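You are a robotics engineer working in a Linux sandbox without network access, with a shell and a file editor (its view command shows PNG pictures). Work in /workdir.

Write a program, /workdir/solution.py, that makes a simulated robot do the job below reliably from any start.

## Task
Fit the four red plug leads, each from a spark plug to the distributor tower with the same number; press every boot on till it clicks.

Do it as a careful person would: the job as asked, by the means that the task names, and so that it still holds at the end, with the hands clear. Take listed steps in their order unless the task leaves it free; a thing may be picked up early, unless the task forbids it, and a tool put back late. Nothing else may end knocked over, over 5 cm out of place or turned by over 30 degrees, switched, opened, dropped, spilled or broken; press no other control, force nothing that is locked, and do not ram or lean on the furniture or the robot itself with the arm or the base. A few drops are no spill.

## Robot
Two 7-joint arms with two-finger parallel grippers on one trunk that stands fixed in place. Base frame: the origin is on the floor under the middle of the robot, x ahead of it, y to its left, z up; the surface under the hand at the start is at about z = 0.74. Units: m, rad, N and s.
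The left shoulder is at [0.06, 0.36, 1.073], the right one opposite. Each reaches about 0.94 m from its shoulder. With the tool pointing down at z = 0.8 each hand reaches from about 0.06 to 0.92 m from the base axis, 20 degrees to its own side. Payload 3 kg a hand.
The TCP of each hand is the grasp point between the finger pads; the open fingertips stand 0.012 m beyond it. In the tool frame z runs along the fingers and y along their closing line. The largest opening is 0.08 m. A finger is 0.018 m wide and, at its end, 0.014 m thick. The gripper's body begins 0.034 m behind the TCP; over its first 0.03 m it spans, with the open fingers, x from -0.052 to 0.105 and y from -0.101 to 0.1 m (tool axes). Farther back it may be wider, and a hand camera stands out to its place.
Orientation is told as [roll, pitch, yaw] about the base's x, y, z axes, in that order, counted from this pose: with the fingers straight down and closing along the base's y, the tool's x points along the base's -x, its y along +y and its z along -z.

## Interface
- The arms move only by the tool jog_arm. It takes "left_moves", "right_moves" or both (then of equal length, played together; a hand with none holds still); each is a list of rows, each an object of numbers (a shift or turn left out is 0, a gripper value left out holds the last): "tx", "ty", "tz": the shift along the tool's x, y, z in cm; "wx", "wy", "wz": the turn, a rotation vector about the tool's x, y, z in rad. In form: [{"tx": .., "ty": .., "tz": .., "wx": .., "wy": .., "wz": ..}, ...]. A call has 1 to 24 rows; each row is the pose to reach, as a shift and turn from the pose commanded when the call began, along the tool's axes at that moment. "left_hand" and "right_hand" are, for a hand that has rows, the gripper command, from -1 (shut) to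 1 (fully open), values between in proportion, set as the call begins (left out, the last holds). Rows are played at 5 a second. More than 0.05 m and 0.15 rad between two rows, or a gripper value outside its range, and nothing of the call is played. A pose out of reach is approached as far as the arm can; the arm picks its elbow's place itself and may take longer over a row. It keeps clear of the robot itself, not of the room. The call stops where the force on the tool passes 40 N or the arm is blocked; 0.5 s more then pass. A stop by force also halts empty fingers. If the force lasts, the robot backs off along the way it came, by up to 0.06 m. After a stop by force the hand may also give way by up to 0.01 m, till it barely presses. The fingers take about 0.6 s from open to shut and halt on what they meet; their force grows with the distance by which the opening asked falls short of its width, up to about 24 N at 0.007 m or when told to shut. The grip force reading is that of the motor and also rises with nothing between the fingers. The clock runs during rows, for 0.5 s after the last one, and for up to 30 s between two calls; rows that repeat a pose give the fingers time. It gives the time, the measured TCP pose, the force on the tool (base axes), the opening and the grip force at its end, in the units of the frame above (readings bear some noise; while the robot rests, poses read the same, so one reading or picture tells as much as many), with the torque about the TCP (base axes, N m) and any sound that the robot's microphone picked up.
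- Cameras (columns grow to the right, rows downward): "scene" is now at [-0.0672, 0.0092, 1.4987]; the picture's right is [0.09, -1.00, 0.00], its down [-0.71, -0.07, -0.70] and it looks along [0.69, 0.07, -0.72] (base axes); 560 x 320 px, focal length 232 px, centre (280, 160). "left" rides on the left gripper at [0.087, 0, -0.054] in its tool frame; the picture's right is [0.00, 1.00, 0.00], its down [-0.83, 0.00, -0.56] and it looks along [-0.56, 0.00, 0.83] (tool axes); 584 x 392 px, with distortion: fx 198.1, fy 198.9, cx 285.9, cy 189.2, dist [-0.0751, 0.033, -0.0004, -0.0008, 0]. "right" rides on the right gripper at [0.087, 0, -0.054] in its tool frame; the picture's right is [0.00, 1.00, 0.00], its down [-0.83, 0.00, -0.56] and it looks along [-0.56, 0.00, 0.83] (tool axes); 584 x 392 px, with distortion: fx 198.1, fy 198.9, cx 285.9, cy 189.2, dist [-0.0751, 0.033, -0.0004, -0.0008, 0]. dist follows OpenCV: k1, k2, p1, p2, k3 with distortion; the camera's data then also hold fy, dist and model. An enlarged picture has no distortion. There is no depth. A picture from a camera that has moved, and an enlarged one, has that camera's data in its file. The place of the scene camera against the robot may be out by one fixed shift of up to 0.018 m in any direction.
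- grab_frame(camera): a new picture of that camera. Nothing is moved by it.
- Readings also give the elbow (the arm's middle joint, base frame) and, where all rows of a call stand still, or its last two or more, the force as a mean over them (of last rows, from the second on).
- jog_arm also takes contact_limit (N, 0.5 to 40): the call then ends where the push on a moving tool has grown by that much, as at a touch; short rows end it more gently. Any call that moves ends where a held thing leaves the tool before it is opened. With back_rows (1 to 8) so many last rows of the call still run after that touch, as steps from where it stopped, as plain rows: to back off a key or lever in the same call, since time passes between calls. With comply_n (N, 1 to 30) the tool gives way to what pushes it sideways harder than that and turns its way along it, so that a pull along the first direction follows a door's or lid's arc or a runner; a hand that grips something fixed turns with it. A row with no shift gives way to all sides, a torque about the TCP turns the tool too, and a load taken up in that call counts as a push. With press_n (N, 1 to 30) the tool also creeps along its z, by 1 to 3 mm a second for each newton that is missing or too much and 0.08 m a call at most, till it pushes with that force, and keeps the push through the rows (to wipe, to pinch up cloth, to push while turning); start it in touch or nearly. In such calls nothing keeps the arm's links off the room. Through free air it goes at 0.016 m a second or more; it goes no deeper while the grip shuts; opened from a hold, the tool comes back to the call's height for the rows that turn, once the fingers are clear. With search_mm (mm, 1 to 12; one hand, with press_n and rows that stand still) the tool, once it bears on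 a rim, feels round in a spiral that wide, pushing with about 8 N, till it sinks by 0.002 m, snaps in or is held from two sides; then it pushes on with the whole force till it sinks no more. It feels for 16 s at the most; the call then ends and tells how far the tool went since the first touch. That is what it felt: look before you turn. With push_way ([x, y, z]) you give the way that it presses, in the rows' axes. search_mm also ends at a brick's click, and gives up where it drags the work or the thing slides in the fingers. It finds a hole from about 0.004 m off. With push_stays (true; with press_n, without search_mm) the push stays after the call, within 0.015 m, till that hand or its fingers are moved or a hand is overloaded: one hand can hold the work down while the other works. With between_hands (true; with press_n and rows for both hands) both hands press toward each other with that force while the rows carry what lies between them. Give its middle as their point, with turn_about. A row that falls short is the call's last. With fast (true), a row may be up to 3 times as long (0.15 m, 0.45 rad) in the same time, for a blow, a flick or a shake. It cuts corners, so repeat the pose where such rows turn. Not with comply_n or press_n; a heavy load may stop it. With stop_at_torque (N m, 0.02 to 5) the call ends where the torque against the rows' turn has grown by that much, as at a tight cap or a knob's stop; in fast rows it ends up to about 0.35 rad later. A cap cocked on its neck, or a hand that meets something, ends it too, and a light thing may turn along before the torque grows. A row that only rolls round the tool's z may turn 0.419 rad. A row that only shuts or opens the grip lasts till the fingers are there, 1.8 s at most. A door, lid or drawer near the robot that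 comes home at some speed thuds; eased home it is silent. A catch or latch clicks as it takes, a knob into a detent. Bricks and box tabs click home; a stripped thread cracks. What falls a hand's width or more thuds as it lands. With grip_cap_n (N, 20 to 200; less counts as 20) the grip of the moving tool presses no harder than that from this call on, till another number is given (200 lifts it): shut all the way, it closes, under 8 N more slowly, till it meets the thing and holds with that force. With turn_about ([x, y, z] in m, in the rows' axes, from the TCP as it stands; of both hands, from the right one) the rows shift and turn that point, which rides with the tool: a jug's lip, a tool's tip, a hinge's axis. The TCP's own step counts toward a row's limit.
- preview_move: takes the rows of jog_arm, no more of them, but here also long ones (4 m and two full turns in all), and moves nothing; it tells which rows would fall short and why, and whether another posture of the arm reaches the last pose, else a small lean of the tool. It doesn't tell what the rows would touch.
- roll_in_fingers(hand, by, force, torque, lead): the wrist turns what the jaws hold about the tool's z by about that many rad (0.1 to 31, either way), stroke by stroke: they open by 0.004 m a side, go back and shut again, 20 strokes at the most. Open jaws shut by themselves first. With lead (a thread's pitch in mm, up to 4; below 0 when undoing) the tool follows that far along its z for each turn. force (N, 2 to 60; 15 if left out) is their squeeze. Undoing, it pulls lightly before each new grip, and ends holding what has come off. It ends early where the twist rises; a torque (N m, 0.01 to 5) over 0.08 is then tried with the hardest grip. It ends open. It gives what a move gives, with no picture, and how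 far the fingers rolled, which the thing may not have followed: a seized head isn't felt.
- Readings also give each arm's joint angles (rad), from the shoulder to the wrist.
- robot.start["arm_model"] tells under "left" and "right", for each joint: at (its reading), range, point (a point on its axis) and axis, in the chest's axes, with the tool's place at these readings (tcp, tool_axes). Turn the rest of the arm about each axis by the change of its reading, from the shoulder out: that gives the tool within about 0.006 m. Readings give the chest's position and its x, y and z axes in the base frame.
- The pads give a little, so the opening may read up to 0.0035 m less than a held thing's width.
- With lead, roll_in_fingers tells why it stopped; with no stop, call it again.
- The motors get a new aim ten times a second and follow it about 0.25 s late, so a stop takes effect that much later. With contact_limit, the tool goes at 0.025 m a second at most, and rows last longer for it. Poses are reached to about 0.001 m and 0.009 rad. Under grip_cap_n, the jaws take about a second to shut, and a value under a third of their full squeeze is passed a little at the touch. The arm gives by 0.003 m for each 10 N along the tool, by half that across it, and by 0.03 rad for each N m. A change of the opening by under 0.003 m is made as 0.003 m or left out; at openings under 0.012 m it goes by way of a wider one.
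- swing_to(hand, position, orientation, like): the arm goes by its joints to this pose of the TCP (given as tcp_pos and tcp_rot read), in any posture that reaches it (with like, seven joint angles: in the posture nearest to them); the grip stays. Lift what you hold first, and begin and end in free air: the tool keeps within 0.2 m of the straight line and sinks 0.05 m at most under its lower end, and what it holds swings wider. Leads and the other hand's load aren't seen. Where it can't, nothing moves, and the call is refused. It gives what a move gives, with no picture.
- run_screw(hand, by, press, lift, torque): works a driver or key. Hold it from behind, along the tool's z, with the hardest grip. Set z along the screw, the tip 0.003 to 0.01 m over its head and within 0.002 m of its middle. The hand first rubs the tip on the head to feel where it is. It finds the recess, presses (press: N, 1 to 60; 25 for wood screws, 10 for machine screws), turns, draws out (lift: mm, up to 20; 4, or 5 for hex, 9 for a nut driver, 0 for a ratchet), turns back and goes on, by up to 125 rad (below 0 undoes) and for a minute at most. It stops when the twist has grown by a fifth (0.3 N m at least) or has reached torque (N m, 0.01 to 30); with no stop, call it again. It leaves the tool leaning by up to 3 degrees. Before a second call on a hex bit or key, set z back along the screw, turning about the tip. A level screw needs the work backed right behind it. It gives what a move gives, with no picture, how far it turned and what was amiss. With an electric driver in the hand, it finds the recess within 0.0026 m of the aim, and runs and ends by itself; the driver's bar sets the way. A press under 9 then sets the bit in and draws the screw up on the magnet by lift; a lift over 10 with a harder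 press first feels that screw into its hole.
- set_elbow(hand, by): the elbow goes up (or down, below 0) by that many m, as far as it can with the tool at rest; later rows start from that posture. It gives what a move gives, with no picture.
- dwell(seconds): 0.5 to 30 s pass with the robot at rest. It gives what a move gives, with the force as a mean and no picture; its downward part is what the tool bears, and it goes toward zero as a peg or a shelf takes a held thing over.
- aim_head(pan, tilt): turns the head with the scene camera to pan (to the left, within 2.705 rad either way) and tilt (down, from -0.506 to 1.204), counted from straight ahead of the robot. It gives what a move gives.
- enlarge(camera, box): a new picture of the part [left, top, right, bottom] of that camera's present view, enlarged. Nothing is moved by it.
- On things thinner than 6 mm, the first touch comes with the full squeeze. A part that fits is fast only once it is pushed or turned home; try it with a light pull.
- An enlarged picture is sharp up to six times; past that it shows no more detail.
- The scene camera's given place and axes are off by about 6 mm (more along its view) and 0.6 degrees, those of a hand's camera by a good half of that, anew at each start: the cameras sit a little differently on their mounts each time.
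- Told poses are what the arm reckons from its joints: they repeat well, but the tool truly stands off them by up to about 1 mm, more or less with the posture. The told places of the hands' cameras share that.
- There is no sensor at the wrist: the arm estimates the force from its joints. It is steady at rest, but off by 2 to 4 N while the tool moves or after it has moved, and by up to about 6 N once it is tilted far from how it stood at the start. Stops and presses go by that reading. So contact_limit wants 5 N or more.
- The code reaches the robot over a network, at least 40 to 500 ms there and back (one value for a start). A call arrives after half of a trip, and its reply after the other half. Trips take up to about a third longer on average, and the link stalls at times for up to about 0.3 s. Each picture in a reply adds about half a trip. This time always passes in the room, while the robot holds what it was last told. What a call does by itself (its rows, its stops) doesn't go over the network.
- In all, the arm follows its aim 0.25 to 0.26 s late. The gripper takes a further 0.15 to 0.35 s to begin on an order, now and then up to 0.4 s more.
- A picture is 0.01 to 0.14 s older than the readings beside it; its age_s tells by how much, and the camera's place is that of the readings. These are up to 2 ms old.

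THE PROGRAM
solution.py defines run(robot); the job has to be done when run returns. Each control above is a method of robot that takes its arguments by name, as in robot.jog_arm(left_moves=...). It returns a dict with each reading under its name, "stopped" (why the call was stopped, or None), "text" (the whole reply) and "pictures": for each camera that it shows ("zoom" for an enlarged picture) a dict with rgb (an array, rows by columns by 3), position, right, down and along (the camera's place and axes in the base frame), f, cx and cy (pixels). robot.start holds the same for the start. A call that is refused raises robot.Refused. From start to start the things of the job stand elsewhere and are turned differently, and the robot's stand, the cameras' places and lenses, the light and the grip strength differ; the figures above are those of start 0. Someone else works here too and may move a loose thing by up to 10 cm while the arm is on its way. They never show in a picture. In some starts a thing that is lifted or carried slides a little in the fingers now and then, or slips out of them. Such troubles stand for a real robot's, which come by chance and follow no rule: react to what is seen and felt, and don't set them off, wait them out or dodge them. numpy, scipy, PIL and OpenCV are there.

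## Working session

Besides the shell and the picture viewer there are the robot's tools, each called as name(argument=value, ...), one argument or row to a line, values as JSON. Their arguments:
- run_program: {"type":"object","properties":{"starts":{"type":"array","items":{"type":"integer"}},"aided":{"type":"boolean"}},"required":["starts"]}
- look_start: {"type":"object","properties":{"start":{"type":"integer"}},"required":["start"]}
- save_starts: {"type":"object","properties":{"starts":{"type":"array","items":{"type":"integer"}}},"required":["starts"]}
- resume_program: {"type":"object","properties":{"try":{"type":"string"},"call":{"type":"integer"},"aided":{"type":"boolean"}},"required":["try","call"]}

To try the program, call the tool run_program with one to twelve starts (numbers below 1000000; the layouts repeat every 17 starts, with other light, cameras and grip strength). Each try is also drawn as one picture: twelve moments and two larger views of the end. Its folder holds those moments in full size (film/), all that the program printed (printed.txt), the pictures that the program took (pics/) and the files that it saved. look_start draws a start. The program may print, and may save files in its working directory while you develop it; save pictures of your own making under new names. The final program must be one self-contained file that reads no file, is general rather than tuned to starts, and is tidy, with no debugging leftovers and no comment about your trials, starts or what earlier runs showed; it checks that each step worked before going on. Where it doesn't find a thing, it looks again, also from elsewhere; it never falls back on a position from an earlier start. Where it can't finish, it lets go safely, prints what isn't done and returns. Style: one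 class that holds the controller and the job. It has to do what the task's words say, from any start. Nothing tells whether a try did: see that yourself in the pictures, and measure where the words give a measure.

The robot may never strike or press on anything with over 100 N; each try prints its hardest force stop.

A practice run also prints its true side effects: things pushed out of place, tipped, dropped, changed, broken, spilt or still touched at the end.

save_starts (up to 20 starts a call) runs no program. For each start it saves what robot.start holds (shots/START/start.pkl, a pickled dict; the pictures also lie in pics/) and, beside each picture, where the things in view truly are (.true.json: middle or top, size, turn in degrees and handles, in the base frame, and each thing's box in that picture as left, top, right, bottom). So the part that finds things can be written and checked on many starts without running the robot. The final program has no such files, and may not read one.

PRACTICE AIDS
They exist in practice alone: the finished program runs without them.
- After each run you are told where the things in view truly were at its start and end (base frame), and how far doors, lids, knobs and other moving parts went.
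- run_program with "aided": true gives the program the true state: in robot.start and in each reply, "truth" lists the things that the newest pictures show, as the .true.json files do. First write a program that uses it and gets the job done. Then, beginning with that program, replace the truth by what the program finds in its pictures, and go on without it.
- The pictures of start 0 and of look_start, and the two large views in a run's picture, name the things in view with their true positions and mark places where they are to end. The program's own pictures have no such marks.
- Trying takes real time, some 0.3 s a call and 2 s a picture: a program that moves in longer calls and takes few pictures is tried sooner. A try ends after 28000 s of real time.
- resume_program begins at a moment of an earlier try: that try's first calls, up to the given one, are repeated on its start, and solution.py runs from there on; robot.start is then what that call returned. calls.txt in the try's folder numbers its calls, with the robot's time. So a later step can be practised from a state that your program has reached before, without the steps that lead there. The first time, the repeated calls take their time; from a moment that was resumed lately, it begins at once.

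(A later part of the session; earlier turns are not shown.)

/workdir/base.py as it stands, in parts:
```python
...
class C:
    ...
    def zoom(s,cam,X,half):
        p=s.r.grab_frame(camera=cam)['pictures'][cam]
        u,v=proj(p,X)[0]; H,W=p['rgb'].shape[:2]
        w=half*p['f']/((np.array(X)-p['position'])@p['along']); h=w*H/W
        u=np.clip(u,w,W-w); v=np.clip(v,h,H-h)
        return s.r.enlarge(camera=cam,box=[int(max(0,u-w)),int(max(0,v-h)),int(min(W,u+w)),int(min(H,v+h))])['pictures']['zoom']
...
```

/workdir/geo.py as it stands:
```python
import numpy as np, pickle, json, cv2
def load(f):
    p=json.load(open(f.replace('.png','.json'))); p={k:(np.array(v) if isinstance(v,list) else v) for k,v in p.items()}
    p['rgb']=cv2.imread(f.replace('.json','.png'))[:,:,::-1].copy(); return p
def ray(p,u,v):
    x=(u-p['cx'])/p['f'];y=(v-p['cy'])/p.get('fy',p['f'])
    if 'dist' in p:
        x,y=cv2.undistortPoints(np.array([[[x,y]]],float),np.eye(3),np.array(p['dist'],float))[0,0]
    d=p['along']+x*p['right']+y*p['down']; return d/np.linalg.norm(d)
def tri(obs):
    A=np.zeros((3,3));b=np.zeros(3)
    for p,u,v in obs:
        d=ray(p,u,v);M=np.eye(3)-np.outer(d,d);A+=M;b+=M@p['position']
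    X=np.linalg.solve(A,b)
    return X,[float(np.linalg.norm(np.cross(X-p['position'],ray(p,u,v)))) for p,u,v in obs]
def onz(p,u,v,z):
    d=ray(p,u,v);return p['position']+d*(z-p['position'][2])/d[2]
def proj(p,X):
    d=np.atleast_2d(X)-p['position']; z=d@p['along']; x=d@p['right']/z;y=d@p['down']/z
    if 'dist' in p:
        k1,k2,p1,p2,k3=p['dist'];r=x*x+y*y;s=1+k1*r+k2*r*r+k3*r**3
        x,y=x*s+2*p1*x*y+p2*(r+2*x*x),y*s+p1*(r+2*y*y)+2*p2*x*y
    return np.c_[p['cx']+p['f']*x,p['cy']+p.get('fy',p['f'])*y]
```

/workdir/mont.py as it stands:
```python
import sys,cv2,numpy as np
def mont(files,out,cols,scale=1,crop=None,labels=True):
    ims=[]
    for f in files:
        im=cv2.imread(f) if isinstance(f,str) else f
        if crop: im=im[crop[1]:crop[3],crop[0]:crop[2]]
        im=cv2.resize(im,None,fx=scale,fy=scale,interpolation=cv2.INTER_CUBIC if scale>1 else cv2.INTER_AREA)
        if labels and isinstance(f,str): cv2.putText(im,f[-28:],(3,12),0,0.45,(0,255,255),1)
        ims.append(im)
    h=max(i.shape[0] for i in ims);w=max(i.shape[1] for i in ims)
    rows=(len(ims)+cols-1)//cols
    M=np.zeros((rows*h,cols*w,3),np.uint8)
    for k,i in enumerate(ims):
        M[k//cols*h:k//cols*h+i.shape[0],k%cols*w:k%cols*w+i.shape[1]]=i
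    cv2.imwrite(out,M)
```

View /workdir/v/a.png

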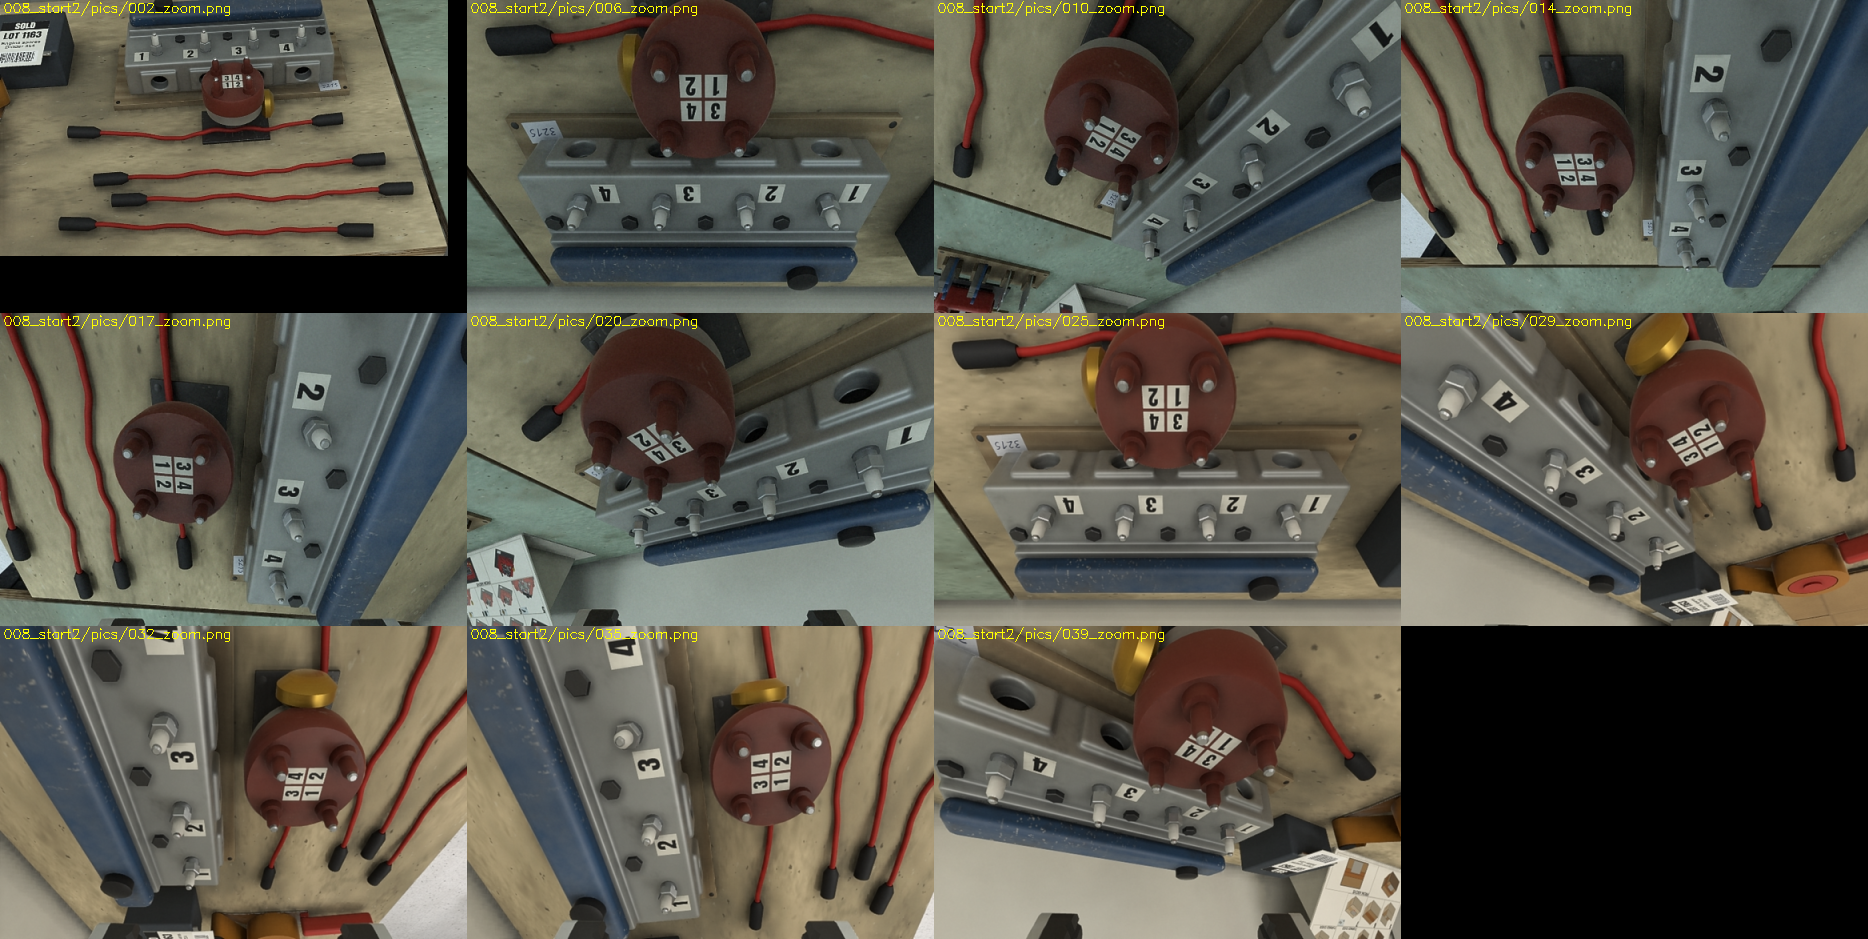

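```bash
cd /workdir; cat > rect.py <<'E'
from geo import *
def rectify(p,z,x0,x1,y0,y1,res):
    xs=np.arange(x1,x0,-res);ys=np.arange(y1,y0,-res)
    X=np.stack(np.broadcast_arrays(xs[:,None],ys[None,:],z),-1)
    uv=proj(p,X.reshape(-1,3)).reshape(len(xs),len(ys),2).astype(np.float32)-0.5
    return cv2.remap(p['rgb'],uv[...,0],uv[...,1],cv2.INTER_CUBIC)
E
python3 -c "
from rect import *
from mont import *
D='runs/008_start2/pics/'
p=load(D+'025_zoom.png')
a=rectify(p,0.834,0.655,0.755,-0.075,0.025,0.0002)
b=rectify(p,0.812,0.75,0.90,-0.20,0.15,0.00025)
q=load(D+'035_zoom.png')
c=rectify(q,0.834,0.655,0.755,-0.075,0.025,0.0002)
d=rectify(q,0.812,0.76,0.86,-0.09,0.01,0.0002)
M=np.zeros((1110,1510,3),np.uint8)
M[:a.shape[0],:a.shape[1]]=a;M[:c.shape[0],502:502+c.shape[1]]=c;M[:d.shape[0],1004:1004+d.shape[1]]=d;M[505:505+b.shape[0],:b.shape[1]]=b
cv2.imwrite('v/a.png',M[:,:,::-1])
"
```

```text
(no output)
```

View /workdir/v/a.png

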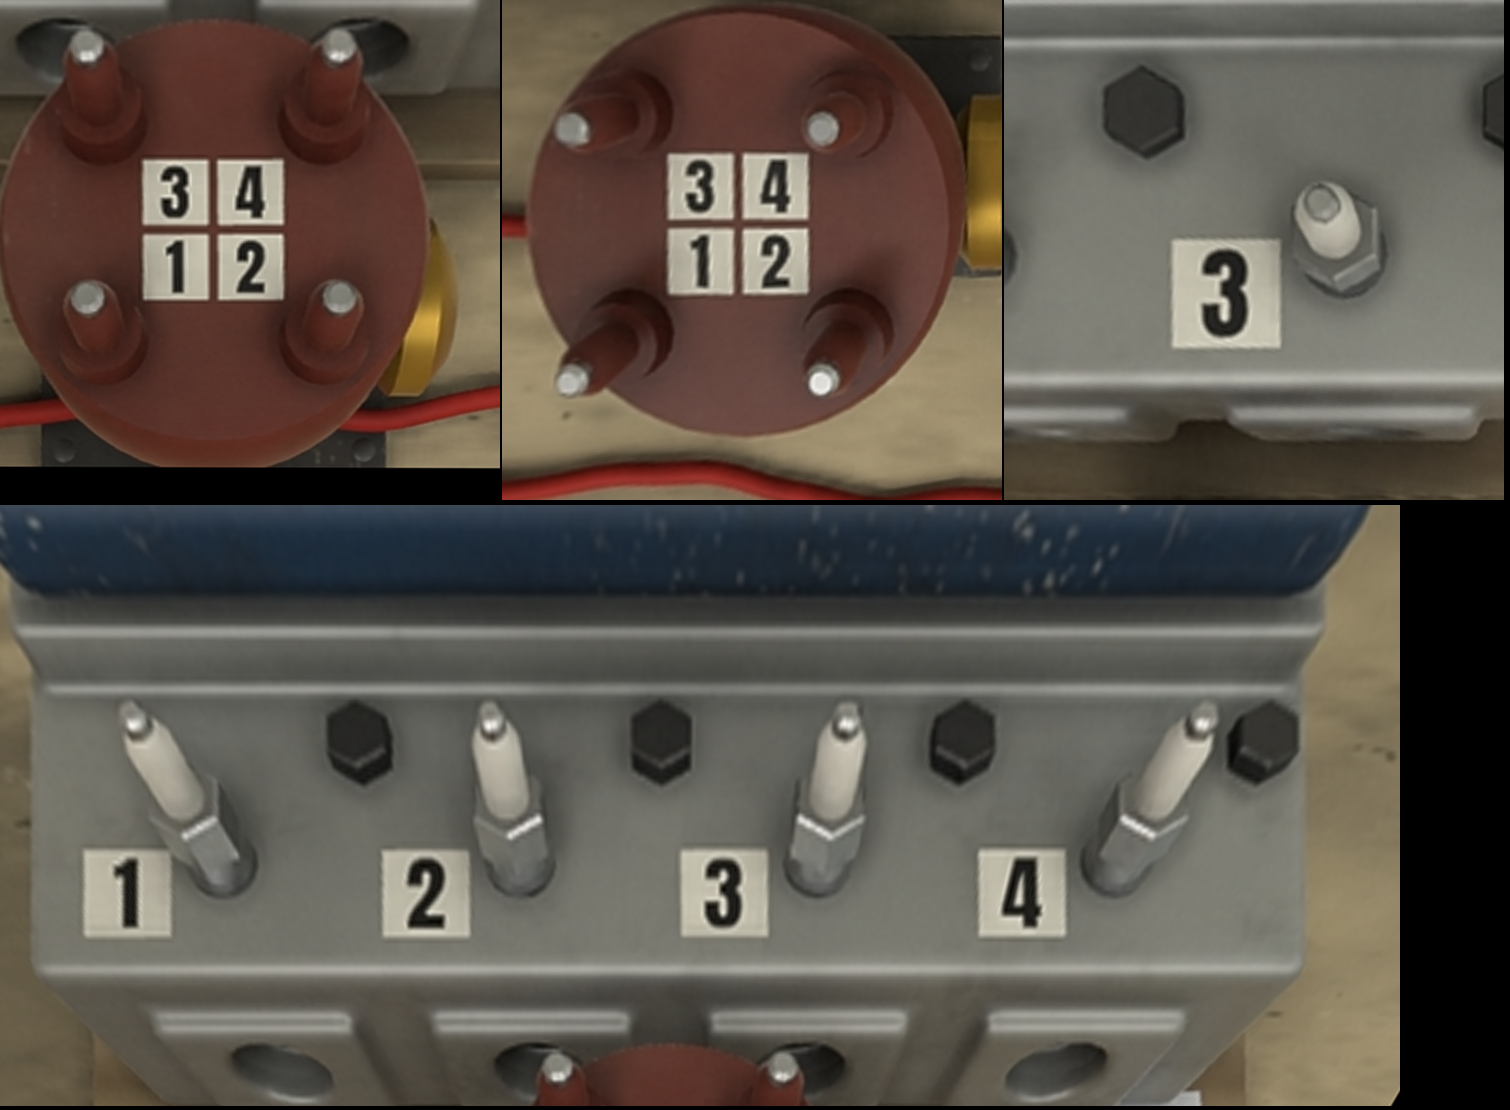

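```bash
cd /workdir; mkdir -p src; cat > src/vision.py <<'E'
# ---------------------------------------------------------------- geometry

def unit(v):
    v = np.asarray(v, float)
    return v / np.linalg.norm(v, axis=-1, keepdims=True)


def turn(rotvec):
    return Rotation.from_rotvec(rotvec).as_matrix()


def level(degrees):
    """The level direction at this bearing from the base's x axis."""
    a = np.radians(degrees)
    return np.stack([np.cos(a), np.sin(a), np.zeros_like(a)], -1)


def bearing(v):
    return np.degrees(np.arctan2(v[1], v[0]))


def wrap(degrees):
    return (degrees + 180) % 360 - 180


def slanted(heading, dip):
    """The direction with this bearing that points down by dip (degrees)."""
    d = np.radians(np.asarray(dip, float))[..., None]
    return level(heading) * np.cos(d) - UP * np.sin(d)


def dip_of(v):
    return np.degrees(np.arcsin(np.clip(-v[2], -1, 1)))


def across(v, axis):
    """The unit part of v that is square to axis."""
    return unit(v - axis * np.sum(v * axis, -1, keepdims=True))


def tool_frame(out, side, lean):
    """Tool axes that hold a boot whose mouth faces `out`, from `side`, leaning toward its cable."""
    side = across(side, out)
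    s, c = np.sin(np.radians(lean)), np.cos(np.radians(lean))
    x, z = c * out + s * side, s * out - c * side
    return np.column_stack([x, np.cross(z, x), z])


# ---------------------------------------------------------------- pictures

def project(pic, points):
    local = (points - pic.origin) @ pic.axes
    return pic.centre + pic.f * local[..., :2] / np.maximum(local[..., 2:], 1e-3)


def cast(pic, pixels, height):
    """Where the rays through these pixels meet the level plane at this height."""
    local = (pixels - pic.centre) / pic.f
    rays = np.concatenate([local, np.ones_like(local[..., :1])], -1) @ pic.axes.T
    return pic.origin + rays * ((height - pic.origin[2]) / np.minimum(rays[..., 2], -1e-3))[..., None]


def corrected(pic, error):
    """The picture with its camera shifted and turned by a mounting error (camera axes)."""
    return Item(**{**vars(pic), "origin": pic.origin + pic.axes @ error[:3], "axes": pic.axes @ turn(error[3:])})


def in_view(pic, pixels, margin=2):
    return np.all((pixels > margin) & (pixels < np.array(pic.rgb.shape[1::-1]) - margin), -1)


def sample(image, pixels):
    flat = pixels.reshape(-1, 2).astype(np.float32) - 0.5
    grid = np.concatenate([flat, np.zeros((-len(flat) % 512, 2), np.float32)]).reshape(-1, 512, 2)
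    values = cv2.remap(image, grid, None, cv2.INTER_LINEAR, borderMode=cv2.BORDER_REPLICATE)
    return values.reshape((-1,) + image.shape[2:])[:len(flat)].reshape(pixels.shape[:-1] + image.shape[2:])


def plan_grid(centre, heading, half, step):
    """A level grid of points as seen from the robot: rows run toward it, columns to its right."""
    a, b = (np.arange(-round(h / step), round(h / step) + 1) * step for h in np.broadcast_to(half, 2))
    return centre - a[:, None, None] * level(heading) - b[None, :, None] * level(heading + 90)


def redness(rgb):
    return (rgb[..., 0] - rgb[..., 1:].max(-1)) / (rgb[..., 0] + rgb[..., 1:].max(-1) + 12)


def ramp(values, low, high):
    return np.clip((values - low) / (high - low), 0, 1).astype(np.float32)


def peak(score):
    """Row and column of the greatest value, to a fraction of a cell."""
    i, j = np.unravel_index(np.argmax(score[1:-1, 1:-1]), np.subtract(score.shape, 2))
    near = score[i:i + 3, j:j + 3]
    shift = [np.clip(0.5 * (a - c) / min(a - 2 * b + c, -1e-9), -1, 1) for a, b, c in (near[:, 1], near[1])]
    return i + 1 + shift[0], j + 1 + shift[1]


def solve(residual, x, spread, start=None, soft=np.inf, rounds=4):
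    """Gauss-Newton that keeps x within about `spread` of `start` and discounts residuals over `soft`."""
    start = x if start is None else start
    for _ in range(rounds):
        r = residual(x)
        slope = np.stack([(residual(x + 1e-3 * e) - r) / 1e-3 for e in np.diag(spread)], 1)
        weighted = slope.T / (1 + (r / soft) ** 2)
        x = x - spread * np.linalg.solve(weighted @ slope + np.eye(len(x)), weighted @ r + (x - start) / spread)
    return x


# ---------------------------------------------------------------- labels

def find_label(pic, guess, heading, size, cells, reach):
    """Middle and contrast of a block of white squares (`cells`: their offsets) near the guess."""
    step = 0.0004
    half = np.abs(cells).max() + size / 2 + 0.002
    offsets = plan_grid(np.zeros(3), 0, half, step)[..., None, :2] - cells
    rim = np.abs(offsets).max(-1).min(-1) - size / 2
    inner, outer = ramp(-np.abs(rim + 0.0007), -0.0007, 0), ramp(-np.abs(rim - 0.0007), -0.0007, 0)
    grid = plan_grid(guess, heading, half + reach, step)
    pixels = project(pic, grid)
    white = np.log(sample(pic.rgb, pixels)[..., 1] + 40)
    score = cv2.matchTemplate(white, inner / inner.sum() - outer / outer.sum(), cv2.TM_CCORR)
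    i, j = np.subtract(peak(score), (len(score) - 1) / 2) * step
    middle = guess - i * level(heading) - j * level(heading + 90)
    return middle, score.max() * in_view(pic, project(pic, plan_grid(middle, heading, half, half))).all()


def read_digit(pic, middle, heading, size):
    """How well a label's ink matches each of the numbers 1 to 4."""
    grey = sample(pic.rgb, project(pic, plan_grid(middle, heading, 0.44 * size, size / 60)))[..., 1]
    ink = ramp(-grey, -0.65 * np.percentile(grey, 80), -0.4 * np.percentile(grey, 80))
    rows, columns = np.nonzero(ink > 0.5)
    if len(rows) < 20:
        return np.zeros(4)
    mid, wide = (columns.min() + columns.max() + 1) / 2, 0.3 * (np.ptp(rows) + 1)
    ink = np.pad(ink[rows.min():rows.max() + 1], ((0, 0), (20, 20)))[:, round(mid - wide) + 20:round(mid + wide) + 20]
    seen = cv2.resize(ink, (6, 9), interpolation=cv2.INTER_AREA).ravel()
    return np.array([np.corrcoef(seen, [int(c) for c in glyph if c != " "])[0, 1] for glyph in GLYPHS])


# ---------------------------------------------------------------- round things

def outline(pic, end, axis, profile, spans, rim):
    """Points, tangents and inner points along the outline of a turned shape.

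    The shape begins at `end` and runs along `axis`; profile lists (distance, radius), spans the
    stretches whose flanks are wanted, and rim says whether the edge of the first end is wanted too.
    """
    s = np.concatenate([np.linspace(a, b, max(2, round((b - a) / 0.001))) for a, b in spans])
    radius = np.interp(s, *profile.T)
    slope = (np.interp(s + 1e-5, *profile.T) - radius) / 1e-5
    eye = pic.origin - end
    height = eye @ axis
    near = across(eye, axis)
    side = np.cross(axis, near)
    angle = np.arccos(np.clip((radius + slope * (height - s)) / (eye @ near), -0.95, 0.95))
    angle, s, radius, slope = np.r_[angle, -angle], np.tile(s, 2), np.tile(radius, 2), np.tile(slope, 2)
    spokes = np.cos(angle)[:, None] * near + np.sin(angle)[:, None] * side
    inner = end + s[:, None] * axis
    points, tangents = inner + radius[:, None] * spokes, axis + slope[:, None] * spokes
    if rim:
        angle = np.linspace(-1, 1, 13)[:, None] + (np.pi if height < 0 else 0)
        points = np.vstack([points, end + profile[0, 1] * (np.cos(angle) * near + np.sin(angle) * side)])
        tangents = np.vstack([tangents, np.cos(angle) * side - np.sin(angle) * near])
        inner = np.vstack([inner, np.tile(end + 0.02 * axis, (13, 1))])
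    return points, tangents, inner


def find_edges(pic, points, tangents, inner, reach, dark):
    """The nearest strong edge beside each outline point: its pixel, normal (m a pixel) and weight."""
    pixels = project(pic, points)
    along = unit(project(pic, points + 1e-4 * tangents) - pixels)
    normal = along[:, ::-1] * [1, -1]
    normal *= np.sign(np.sum(normal * (pixels - project(pic, inner)), 1) + 1e-9)[:, None]
    scale = pic.f / np.median((points - pic.origin) @ pic.axes[:, 2])
    span = max(reach * scale, 2.0)
    offsets = np.arange(-round(2 * span) - 2, round(2 * span) + 3) / 2
    spots = (pixels[:, None, None] + offsets[:, None, None] * normal[:, None, None]
             + np.array([-1.5, 0, 1.5])[:, None] * along[:, None, None])
    colours = sample(pic.smooth, spots).mean(2)
    change = (colours[:, 4:] - colours[:, :-4]) / (colours[:, 4:] + colours[:, :-4] + 150)
    strength = change[..., 0] if dark else np.abs(change).mean(-1)
    offsets = offsets[2:-2]
    best = np.argmax(strength * (1 - 0.5 * (offsets / span) ** 2), 1)
    top = strength[np.arange(len(best)), best]
    share = np.maximum(strength - 0.5 * top[:, None], 1e-9) * (np.abs(offsets - offsets[best, None]) <= 2)
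    shift = share @ offsets / share.sum(1)
    return pixels + shift[:, None] * normal, normal / scale, ramp(top, 0.01, 0.05) * in_view(pic, pixels, 4)


def fit_shape(pics, place, spread, shape, reaches):
    """Moves a turned shape onto its edges in the pictures.

    place(x) gives its end and axis for parameters x that start at zero. Returns x and the share
    of the outline that lies on an edge.
    """
    x = zero = np.zeros(len(spread))

    def points(pic, x):
        return outline(pic, *place(x), shape.profile, shape.spans, shape.rim)

    def residual(x):
        return np.concatenate([np.sum((project(pic, points(pic, x)[0]) - found) * normal, 1) * weight
                               for pic, (found, normal, weight) in zip(pics, edges)]) / noise

    for reach in reaches:
        noise = max(reach / 3, 0.0003)
        edges = [find_edges(pic, *points(pic, x), reach, shape.dark) for pic in pics]
        x = solve(residual, x, np.array(spread), zero, soft=1.0, rounds=3)
    strong = np.concatenate([weight for _, _, weight in edges]) > 0.5
    return x, np.mean(strong & (np.abs(residual(x)) < 1.2))
E
cat > devlib.py <<'E'
import numpy as np, cv2, json, glob, pickle
from types import SimpleNamespace as Item
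from scipy.spatial.transform import Rotation
np.set_printoptions(precision=4,suppress=True,linewidth=200)
def load(f):
    p=json.load(open(f.replace('.png','.json')))
    rgb=cv2.imread(f.replace('.json','.png'))[:,:,::-1].astype(np.float32)
    A=np.column_stack([p['right'],p['down'],p['along']]); u,_,v=np.linalg.svd(A)
    return Item(rgb=rgb,smooth=cv2.GaussianBlur(rgb,(0,0),0.8),origin=np.array(p['position']),axes=u@v,f=p['f'],centre=np.array([p['cx'],p['cy']]))
E
cat > ba.py <<'E'
from devlib import *
UP=np.array([0,0,1.])
exec(open('src/vision.py').read())
CELLS=np.array([[1,1],[1,-1],[-1,1],[-1,-1]])*0.0075
POST=Item(profile=np.array([[0,.002],[.0012,.003],[.004,.003],[.008,.005],[.02,.005]]),spans=[(.0015,.0035),(.0045,.0075),(.0085,.017)],rim=True,dark=False)
for st,D in ((2,[.705,-.025]),(6,[.655,.075]),(12,[.705,-.025])):
    fs=sorted(glob.glob(f'runs/008_start{st}/pics/*zoom.png')); pics=[load(f) for f in fs]
    cams=[0]+[1]*5+[2]*5; obs=[]
    for k,p in enumerate(pics):
        if k in (2,5,7,10): continue
        c,s=find_label(p,np.r_[D,.834],0,.0132,CELLS,.025); obs.append((k,0,project(p,c))); out=[(c[:2],round(s,2))]
        for i in range(4):
            l,s=find_label(p,c+[.093,.1125-.075*i+.024,-.022],0,.022,np.zeros((1,2)),.012); out.append((l[:2]-c[:2],round(s,2)))
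            if s>0.08: obs.append((k,i+1,project(p,l)))
        print(k,' '.join(f'{a} {b:.2f}' for a,b in out))
    P0=np.array([np.r_[D,.834]]+[np.r_[D,.834]+[.093,.1125-.075*i+.024,-.022] for i in range(4)])
    def res(x):
        P=P0+x[18:].reshape(5,3)
        return np.concatenate([(project(corrected(pics[k],x[6*cams[k]:6*cams[k]+6]),P[i])-uv)/pics[k].f*np.linalg.norm(P[i]-pics[k].origin)/.0004 for k,i,uv in obs])
    sp=np.r_[[.01]*3,[.008]*3,([.003]*3+[.005]*3)*2,[.02]*15]
    x=solve(res,np.zeros(33),sp,soft=3,rounds=10); P=P0+x[18:].reshape(5,3)
    print('rms',np.std(res(x))*.4,'\n',x[:18].reshape(3,6),'\n',P[0],'\n',P[1:]-P[0])
    cp=[corrected(p,x[6*c:6*c+6]) for p,c in zip(pics,cams)][1:]
    for off in [[.0225,.0225,.027],[.0225,-.0225,.027],[-.0225,.0225,.027],[-.0225,-.0225,.027]]+[[.101,.1125-.075*i,.0185] for i in range(4)]:
        e=P[0]+off
        y,q=fit_shape(cp,lambda y:(e+y,-UP),[.003]*3,POST,[.002,.0012,.0008,.0006]); print(off+y,e[2]+y[2],round(q,2))
E
python3 ba.py
```

```text
0 [ 0.7302 -0.0162] 0.10 [0.0941 0.1333] 0.08 [0.0935 0.0551] 0.08 [ 0.1041 -0.0096] 0.10 [ 0.092  -0.0989] 0.07
1 [ 0.7106 -0.0144] 0.74 [0.0957 0.1391] 0.30 [0.0957 0.0626] 0.32 [ 0.0957 -0.0137] 0.31 [ 0.0958 -0.0899] 0.34
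3 [ 0.7173 -0.0184] 0.68 [0.081  0.1245] 0.00 [0.0935 0.0592] 0.27 [ 0.0935 -0.017 ] 0.23 [ 0.0936 -0.0927] 0.26
4 [ 0.7171 -0.0181] 0.70 [0.081  0.1245] 0.00 [0.0936 0.0605] 0.29 [ 0.0935 -0.0156] 0.26 [ 0.0935 -0.0913] 0.23
6 [ 0.7092 -0.0176] 0.82 [0.0938 0.1358] 0.27 [0.0938 0.0611] 0.31 [ 0.094  -0.0134] 0.30 [ 0.094  -0.0879] 0.32
8 [ 0.7107 -0.0232] 0.71 [0.0903 0.1376] 0.16 [0.0906 0.0639] 0.19 [ 0.0908 -0.0104] 0.23 [ 0.0909 -0.0849] 0.00
9 [ 0.7103 -0.0221] 0.73 [0.0907 0.1363] 0.18 [0.0909 0.0621] 0.22 [ 0.0911 -0.0122] 0.30 [ 0.0913 -0.0867] 0.00
rms 0.5583035698158655 
 [[ 0.004   0.004  -0.0196 -0.0101  0.0008  0.0137]
 [-0.0051 -0.0013  0.0055 -0.0038 -0.0009 -0.0025]
 [-0.002   0.0015  0.0018 -0.0044 -0.0007 -0.0026]] 
 [ 0.7128 -0.0198  0.8336] 
 [[ 0.0896  0.1328 -0.0168]
 [ 0.09    0.0598 -0.0167]
 [ 0.0902 -0.0129 -0.0165]
 [ 0.0908 -0.0864 -0.0173]]
[0.022  0.0221 0.0255] 0.8590824197850007 0.46
[ 0.0221 -0.022   0.0253] 0.8588837173561532 0.43
[-0.0222  0.0219  0.0254] 0.8589851243305423 0.47
[-0.022  -0.0222  0.0254] 0.8589876850776547 0.51
[0.0988 0.1109 0.0182] 0.8517613685141577 0.25
[0.0976 0.0368 0.0194] 0.8530154988683898 0.49
[ 0.0977 -0.0362  0.0185] 0.8520588077815486 0.64
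[ 0.101  -0.1113  0.0182] 0.8517713565116971 0.19
0 [0.6764 0.0766] 0.43 [0.1013 0.1406] 0.26 [0.1009 0.0629] 0.27 [ 0.1006 -0.0147] 0.28 [ 0.1004 -0.0925] 0.30
1 [0.6611 0.0819] 0.38 [0.1006 0.1316] 0.18 [0.1001 0.0652] 0.18 [ 0.0996 -0.0145] 0.19 [ 0.0991 -0.0939] 0.19
3 [0.6609 0.0783] 0.33 [0.0814 0.1254] 0.00 [0.0977 0.0621] 0.19 [ 0.0975 -0.0176] 0.16 [ 0.0973 -0.097 ] 0.16
4 [0.6616 0.079 ] 0.36 [0.0822 0.126 ] 0.00 [0.0973 0.0637] 0.20 [ 0.097  -0.0155] 0.19 [ 0.0966 -0.0946] 0.18
6 [0.6661 0.0792] 0.69 [0.0955 0.1385] 0.23 [0.0959 0.0624] 0.26 [ 0.0961 -0.0138] 0.27 [ 0.0965 -0.09  ] 0.27
8 [0.6626 0.0815] 0.61 [0.0923 0.142 ] 0.15 [0.0925 0.0659] 0.16 [ 0.0927 -0.0102] 0.21 [ 0.0929 -0.0863] 0.32
9 [0.6632 0.0815] 0.65 [0.0919 0.1395] 0.16 [0.0922 0.0639] 0.17 [ 0.0923 -0.0117] 0.27 [ 0.0925 -0.0873] 0.32
rms 1.693160832145139 
 [[-0.0009  0.007   0.0058 -0.0023 -0.0034 -0.0021]
 [-0.0007 -0.002   0.0039 -0.0001 -0.0035 -0.0042]
 [ 0.0007 -0.0002 -0.0072  0.0024 -0.0038  0.0019]] 
 [0.6612 0.0795 0.8343] 
 [[ 0.0944  0.1375 -0.0179]
 [ 0.0942  0.0618 -0.0178]
 [ 0.0941 -0.0142 -0.0177]
 [ 0.094  -0.0902 -0.0177]]
[0.0231 0.023  0.0264] 0.8607016174815734 0.36
[ 0.0229 -0.0231  0.0269] 0.8611709638251913 0.39
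[-0.0229  0.0231  0.0268] 0.8610620261264795 0.48
[-0.023  -0.0229  0.0266] 0.8608603784935649 0.5
[0.1018 0.1141 0.0189] 0.8532248455684509 0.32
[0.1019 0.0378 0.0191] 0.853420068093758 0.57
[ 0.1017 -0.0382  0.0193] 0.8536069981506008 0.54
[ 0.1015 -0.1142  0.0163] 0.8506261676222786 0.37
0 [ 0.7278 -0.0159] 0.24 [0.1036 0.1406] 0.26 [0.1045 0.0636] 0.23 [ 0.105  -0.0137] 0.23 [ 0.105  -0.0909] 0.23
1 [ 0.7048 -0.0181] 0.77 [0.0957 0.1375] 0.30 [0.0956 0.0616] 0.31 [ 0.0954 -0.0142] 0.32 [ 0.0952 -0.0901] 0.30
3 [ 0.7136 -0.0133] 0.68 [0.1047 0.1382] 0.00 [0.0933 0.0588] 0.28 [ 0.0931 -0.0171] 0.21 [ 0.0928 -0.0926] 0.20
4 [ 0.7126 -0.0137] 0.66 [0.081  0.1245] 0.00 [0.0939 0.0606] 0.29 [ 0.0937 -0.0156] 0.25 [ 0.0934 -0.0915] 0.22
6 [ 0.7078 -0.0187] 0.30 [0.1008 0.1468] 0.13 [0.1008 0.0661] 0.13 [ 0.1008 -0.0143] 0.14 [ 0.1008 -0.0941] 0.15
8 [ 0.7074 -0.0211] 0.24 [0.0971 0.1485] 0.09 [0.0979 0.0687] 0.09 [ 0.0983 -0.0118] 0.15 [ 0.0978 -0.092 ] 0.00
9 [ 0.7074 -0.0202] 0.24 [0.0947 0.1336] 0.10 [0.098 0.067] 0.13 [ 0.0984 -0.0138] 0.15 [ 0.0988 -0.093 ] 0.00
rms 1.2782169247065887 
 [[ 0.0027 -0.0013 -0.01   -0.0145  0.003   0.0023]
 [-0.003   0.0041 -0.0011 -0.0071  0.0052 -0.0017]
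 [-0.0007 -0.0025  0.007  -0.0052 -0.0041 -0.0011]] 
 [ 0.7103 -0.0201  0.833 ] 
 [[ 0.0934  0.1385 -0.0162]
 [ 0.0942  0.0627 -0.0166]
 [ 0.0945 -0.0137 -0.0169]
 [ 0.0949 -0.0903 -0.0173]]
[0.0229 0.023  0.0271] 0.8601432478505989 0.44
[ 0.0233 -0.0233  0.0269] 0.8598625692443138 0.56
[-0.0232  0.023   0.027 ] 0.8599892492816834 0.48
[-0.0232 -0.0233  0.0269] 0.8598915997608783 0.54
[0.1009 0.1141 0.0193] 0.8522922577869568 0.29
[0.1024 0.0383 0.019 ] 0.8520023611677578 0.48
[ 0.1024 -0.0384  0.019 ] 0.8520342818628844 0.35
[ 0.1028 -0.114   0.0161] 0.8490948839774131 0.22
```

```bash
cd /workdir; cat > ba.py <<'E'
from devlib import *
import sys
UP=np.array([0,0,1.])
exec(open('src/vision.py').read())
CELLS=np.array([[1,1],[1,-1],[-1,1],[-1,-1]])*0.0075
POST=Item(profile=np.array([[0,.002],[.0012,.003],[.004,.003],[.008,.005],[.02,.005]]),spans=[(.0015,.0035),(.0045,.0075),(.0085,.017)],rim=True,dark=False)
def cor(p,e):
    q=corrected(p,e[:6]); q.f=p.f*(1+e[6]); return q
FS=float(sys.argv[1])
for st,D in ((2,[.71,-.02]),(6,[.66,.08]),(12,[.71,-.02])):
    fs=sorted(glob.glob(f'runs/008_start{st}/pics/*zoom.png')); pics=[load(f) for f in fs]
    cams=[0]+[1]*5+[2]*5
    P0=np.array([np.r_[D,.834]]+[np.r_[D,.834]+[.093,.1125-.075*i+.024,-.019] for i in range(4)])
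    x=np.zeros(21+15+66); P=P0
    for it in range(3):
        obs=[];sc=[]
        for k,p in enumerate(pics):
            if k==0: continue
            p=cor(p,x[7*cams[k]:7*cams[k]+7])
            c,s=max((find_label(p,cast(p,project(p,P[0]),P[0,2]+dz),0,.0132,CELLS,.015) for dz in (np.arange(-.015,.016,.005) if it==0 else [0])),key=lambda a:a[1]); obs.append((k,0,project(p,c),p)); sc.append(s)
            for i in range(4):
                l,s=find_label(p,c+P[i+1]-P[0],0,.022,np.zeros((1,2)),.012 if it==0 else .004)
                if s>0.12: obs.append((k,i+1,project(p,l),p))
        def cam(x,k): return corrected(cor(pics[k],x[7*cams[k]:7*cams[k]+7]),x[36+6*k:42+6*k])
        def res(x):
            P=P0+x[21:36].reshape(5,3); C=[cam(x,k) for k in range(11)]
            return np.concatenate([(project(C[k],P[i])-uv)/pics[k].f*np.linalg.norm(P[i]-pics[k].origin)/.00015 for k,i,uv,_ in obs])
        sp=np.r_[[.01]*3,[.008]*3,1e-6,([.003,.003,.008]+[.006]*3+[FS])*2,[.02]*15,([.0003]*3+[.0007]*3)*11]
        x=solve(res,x,sp,np.zeros(len(x)),soft=3,rounds=8); P=P0+x[21:36].reshape(5,3)
    print('rms',np.std(res(x))*.15,len(obs),np.round(sc,2),'\n',x[7:21].reshape(2,7),'\n',P[0],'\n',(P[1:]-P[0]).T, np.abs(x[36:].reshape(11,6)).max(0))
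    cp=[cam(x,k) for k in range(1,11)];O=[]
    for off in [[.0225,.0225,.027],[.0225,-.0225,.027],[-.0225,.0225,.027],[-.0225,-.0225,.027]]+[[.101,.1125-.075*i,.0185] for i in range(4)]:
        e=P[0]+off
        y,q=fit_shape(cp,lambda y:(e+y,-UP),[.003]*3,POST,[.002,.0012,.0008,.0006]); O.append(np.r_[off+y,e[2]+y[2],round(q,2)])
    print(np.array(O).T)
E
python3 ba.py 1e-6; python3 ba.py 0.03
```

```text
rms 0.031800505096152745 44 [0.65 0.58 0.57 0.59 0.52 0.64 0.61 0.57 0.58 0.56] 
 [[-0.0047 -0.001  -0.0021 -0.0089 -0.0032 -0.0014  0.    ]
 [-0.0017  0.0033 -0.0058 -0.0038 -0.0033 -0.0008  0.    ]] 
 [ 0.711  -0.0197  0.8331] 
 [[ 0.0935  0.0936  0.0937  0.0938]
 [ 0.1376  0.0619 -0.0138 -0.0896]
 [-0.0176 -0.0175 -0.0176 -0.0176]] [0.0002 0.0002 0.0003 0.0003 0.0003 0.0003]
[[ 0.0229  0.023  -0.0229 -0.0229  0.1012  0.1015  0.1015  0.1017]
 [ 0.0229 -0.0229  0.0229 -0.023   0.1137  0.038  -0.0379 -0.1136]
 [ 0.0262  0.0262  0.0263  0.0265  0.0193  0.0191  0.019   0.0153]
 [ 0.8593  0.8593  0.8594  0.8596  0.8524  0.8521  0.8521  0.8484]
 [ 0.54    0.59    0.64    0.64    0.45    0.66    0.63    0.37  ]]
rms 0.03578908619006874 46 [0.58 0.54 0.45 0.52 0.52 0.56 0.55 0.51 0.52 0.45] 
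 [[-0.001  -0.0026  0.0048 -0.0013 -0.0021 -0.0046  0.    ]
 [ 0.0001 -0.0011 -0.007  -0.0001 -0.0016  0.0039  0.    ]] 
 [0.6613 0.0794 0.8339] 
 [[ 0.0941  0.0939  0.0939  0.0938]
 [ 0.1378  0.0618 -0.0141 -0.09  ]
 [-0.0176 -0.0176 -0.0176 -0.0175]] [0.0003 0.0003 0.0003 0.0004 0.0004 0.0003]
[[ 0.023   0.0229 -0.0228 -0.023   0.1015  0.1017  0.1017  0.1015]
 [ 0.0229 -0.023   0.0231 -0.023   0.1137  0.0378 -0.0381 -0.114 ]
 [ 0.0264  0.0265  0.0265  0.0264  0.0194  0.0192  0.0192  0.0187]
 [ 0.8603  0.8604  0.8605  0.8603  0.8534  0.8531  0.8532  0.8526]
 [ 0.46    0.53    0.65    0.61    0.44    0.61    0.59    0.41  ]]
rms 0.04329700643309674 41 [0.61 0.54 0.52 0.54 0.48 0.46 0.4  0.39 0.4  0.33] 
 [[-0.0017  0.0033  0.0003 -0.0071 -0.0008  0.0002  0.    ]
 [-0.0001 -0.0019  0.0092  0.0007 -0.0077  0.0012 -0.    ]] 
 [ 0.7106 -0.0198  0.8328] 
 [[ 0.0941  0.094   0.0939  0.0938]
 [ 0.1375  0.0617 -0.0142 -0.0903]
 [-0.0173 -0.0174 -0.0175 -0.0177]] [0.0002 0.0003 0.0003 0.0004 0.0003 0.0002]
[[ 0.0229  0.0229 -0.0229 -0.0232  0.1016  0.102   0.1017  0.1018]
 [ 0.0228 -0.0231  0.023  -0.0229  0.1135  0.0377 -0.0385 -0.1146]
 [ 0.0264  0.0264  0.0265  0.0265  0.0195  0.0188  0.0196  0.0156]
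 [ 0.8592  0.8592  0.8593  0.8593  0.8522  0.8516  0.8524  0.8483]
 [ 0.49    0.61    0.55    0.63    0.38    0.56    0.57    0.29  ]]
rms 0.030679293188505735 44 [0.66 0.59 0.58 0.61 0.53 0.64 0.62 0.58 0.59 0.55] 
 [[-0.0048 -0.001  -0.0024 -0.0084 -0.003  -0.0016  0.0023]
 [-0.0017  0.0032 -0.0058 -0.0037 -0.0032 -0.0009  0.0009]] 
 [ 0.711  -0.0197  0.833 ] 
 [[ 0.0934  0.0935  0.0936  0.0937]
 [ 0.1375  0.0618 -0.0138 -0.0895]
 [-0.0176 -0.0175 -0.0175 -0.0176]] [0.0002 0.0002 0.0003 0.0003 0.0004 0.0003]
[[ 0.0229  0.023  -0.0229 -0.0229  0.1012  0.1014  0.1014  0.1016]
 [ 0.0229 -0.0229  0.0229 -0.023   0.1136  0.038  -0.0378 -0.1136]
 [ 0.0262  0.0262  0.0263  0.0265  0.0192  0.019   0.019   0.0166]
 [ 0.8592  0.8592  0.8593  0.8595  0.8523  0.8521  0.852   0.8497]
 [ 0.54    0.59    0.63    0.64    0.45    0.66    0.64    0.36  ]]
rms 0.03271106204295914 46 [0.58 0.55 0.46 0.53 0.52 0.57 0.56 0.51 0.53 0.46] 
 [[-0.001  -0.0026  0.0047 -0.0007 -0.0021 -0.0046  0.0027]
 [ 0.0001 -0.0012 -0.0069 -0.     -0.0016  0.0038  0.0017]] 
 [0.6614 0.0793 0.8339] 
 [[ 0.0939  0.0938  0.0937  0.0937]
 [ 0.1375  0.0617 -0.0141 -0.0898]
 [-0.0176 -0.0175 -0.0175 -0.0175]] [0.0003 0.0003 0.0003 0.0004 0.0004 0.0003]
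[[ 0.023   0.0229 -0.0228 -0.023   0.1015  0.1016  0.1015  0.1013]
 [ 0.0229 -0.023   0.0231 -0.023   0.1136  0.0378 -0.0381 -0.1138]
 [ 0.0264  0.0264  0.0265  0.0263  0.0193  0.0192  0.0192  0.0187]
 [ 0.8603  0.8603  0.8604  0.8602  0.8533  0.8531  0.8531  0.8526]
 [ 0.46    0.53    0.65    0.6     0.43    0.62    0.6     0.43  ]]
rms 0.04324220391443214 41 [0.61 0.54 0.52 0.54 0.48 0.46 0.4  0.39 0.4  0.33] 
 [[-0.0017  0.0034  0.0002 -0.007  -0.0007  0.0001  0.0002]
 [-0.0001 -0.0019  0.0093  0.0005 -0.0076  0.0012 -0.0007]] 
 [ 0.7106 -0.0198  0.8328] 
 [[ 0.0941  0.0941  0.0939  0.0938]
 [ 0.1376  0.0618 -0.0142 -0.0903]
 [-0.0173 -0.0175 -0.0175 -0.0177]] [0.0002 0.0003 0.0003 0.0004 0.0003 0.0002]
[[ 0.0229  0.0229 -0.023  -0.0232  0.1015  0.102   0.1017  0.1019]
 [ 0.0228 -0.0231  0.023  -0.0229  0.1134  0.0377 -0.0385 -0.1146]
 [ 0.0264  0.0264  0.0265  0.0265  0.0193  0.0188  0.0196  0.0157]
 [ 0.8592  0.8592  0.8593  0.8593  0.8521  0.8516  0.8524  0.8485]
 [ 0.49    0.61    0.55    0.64    0.3     0.56    0.57    0.28  ]]
```

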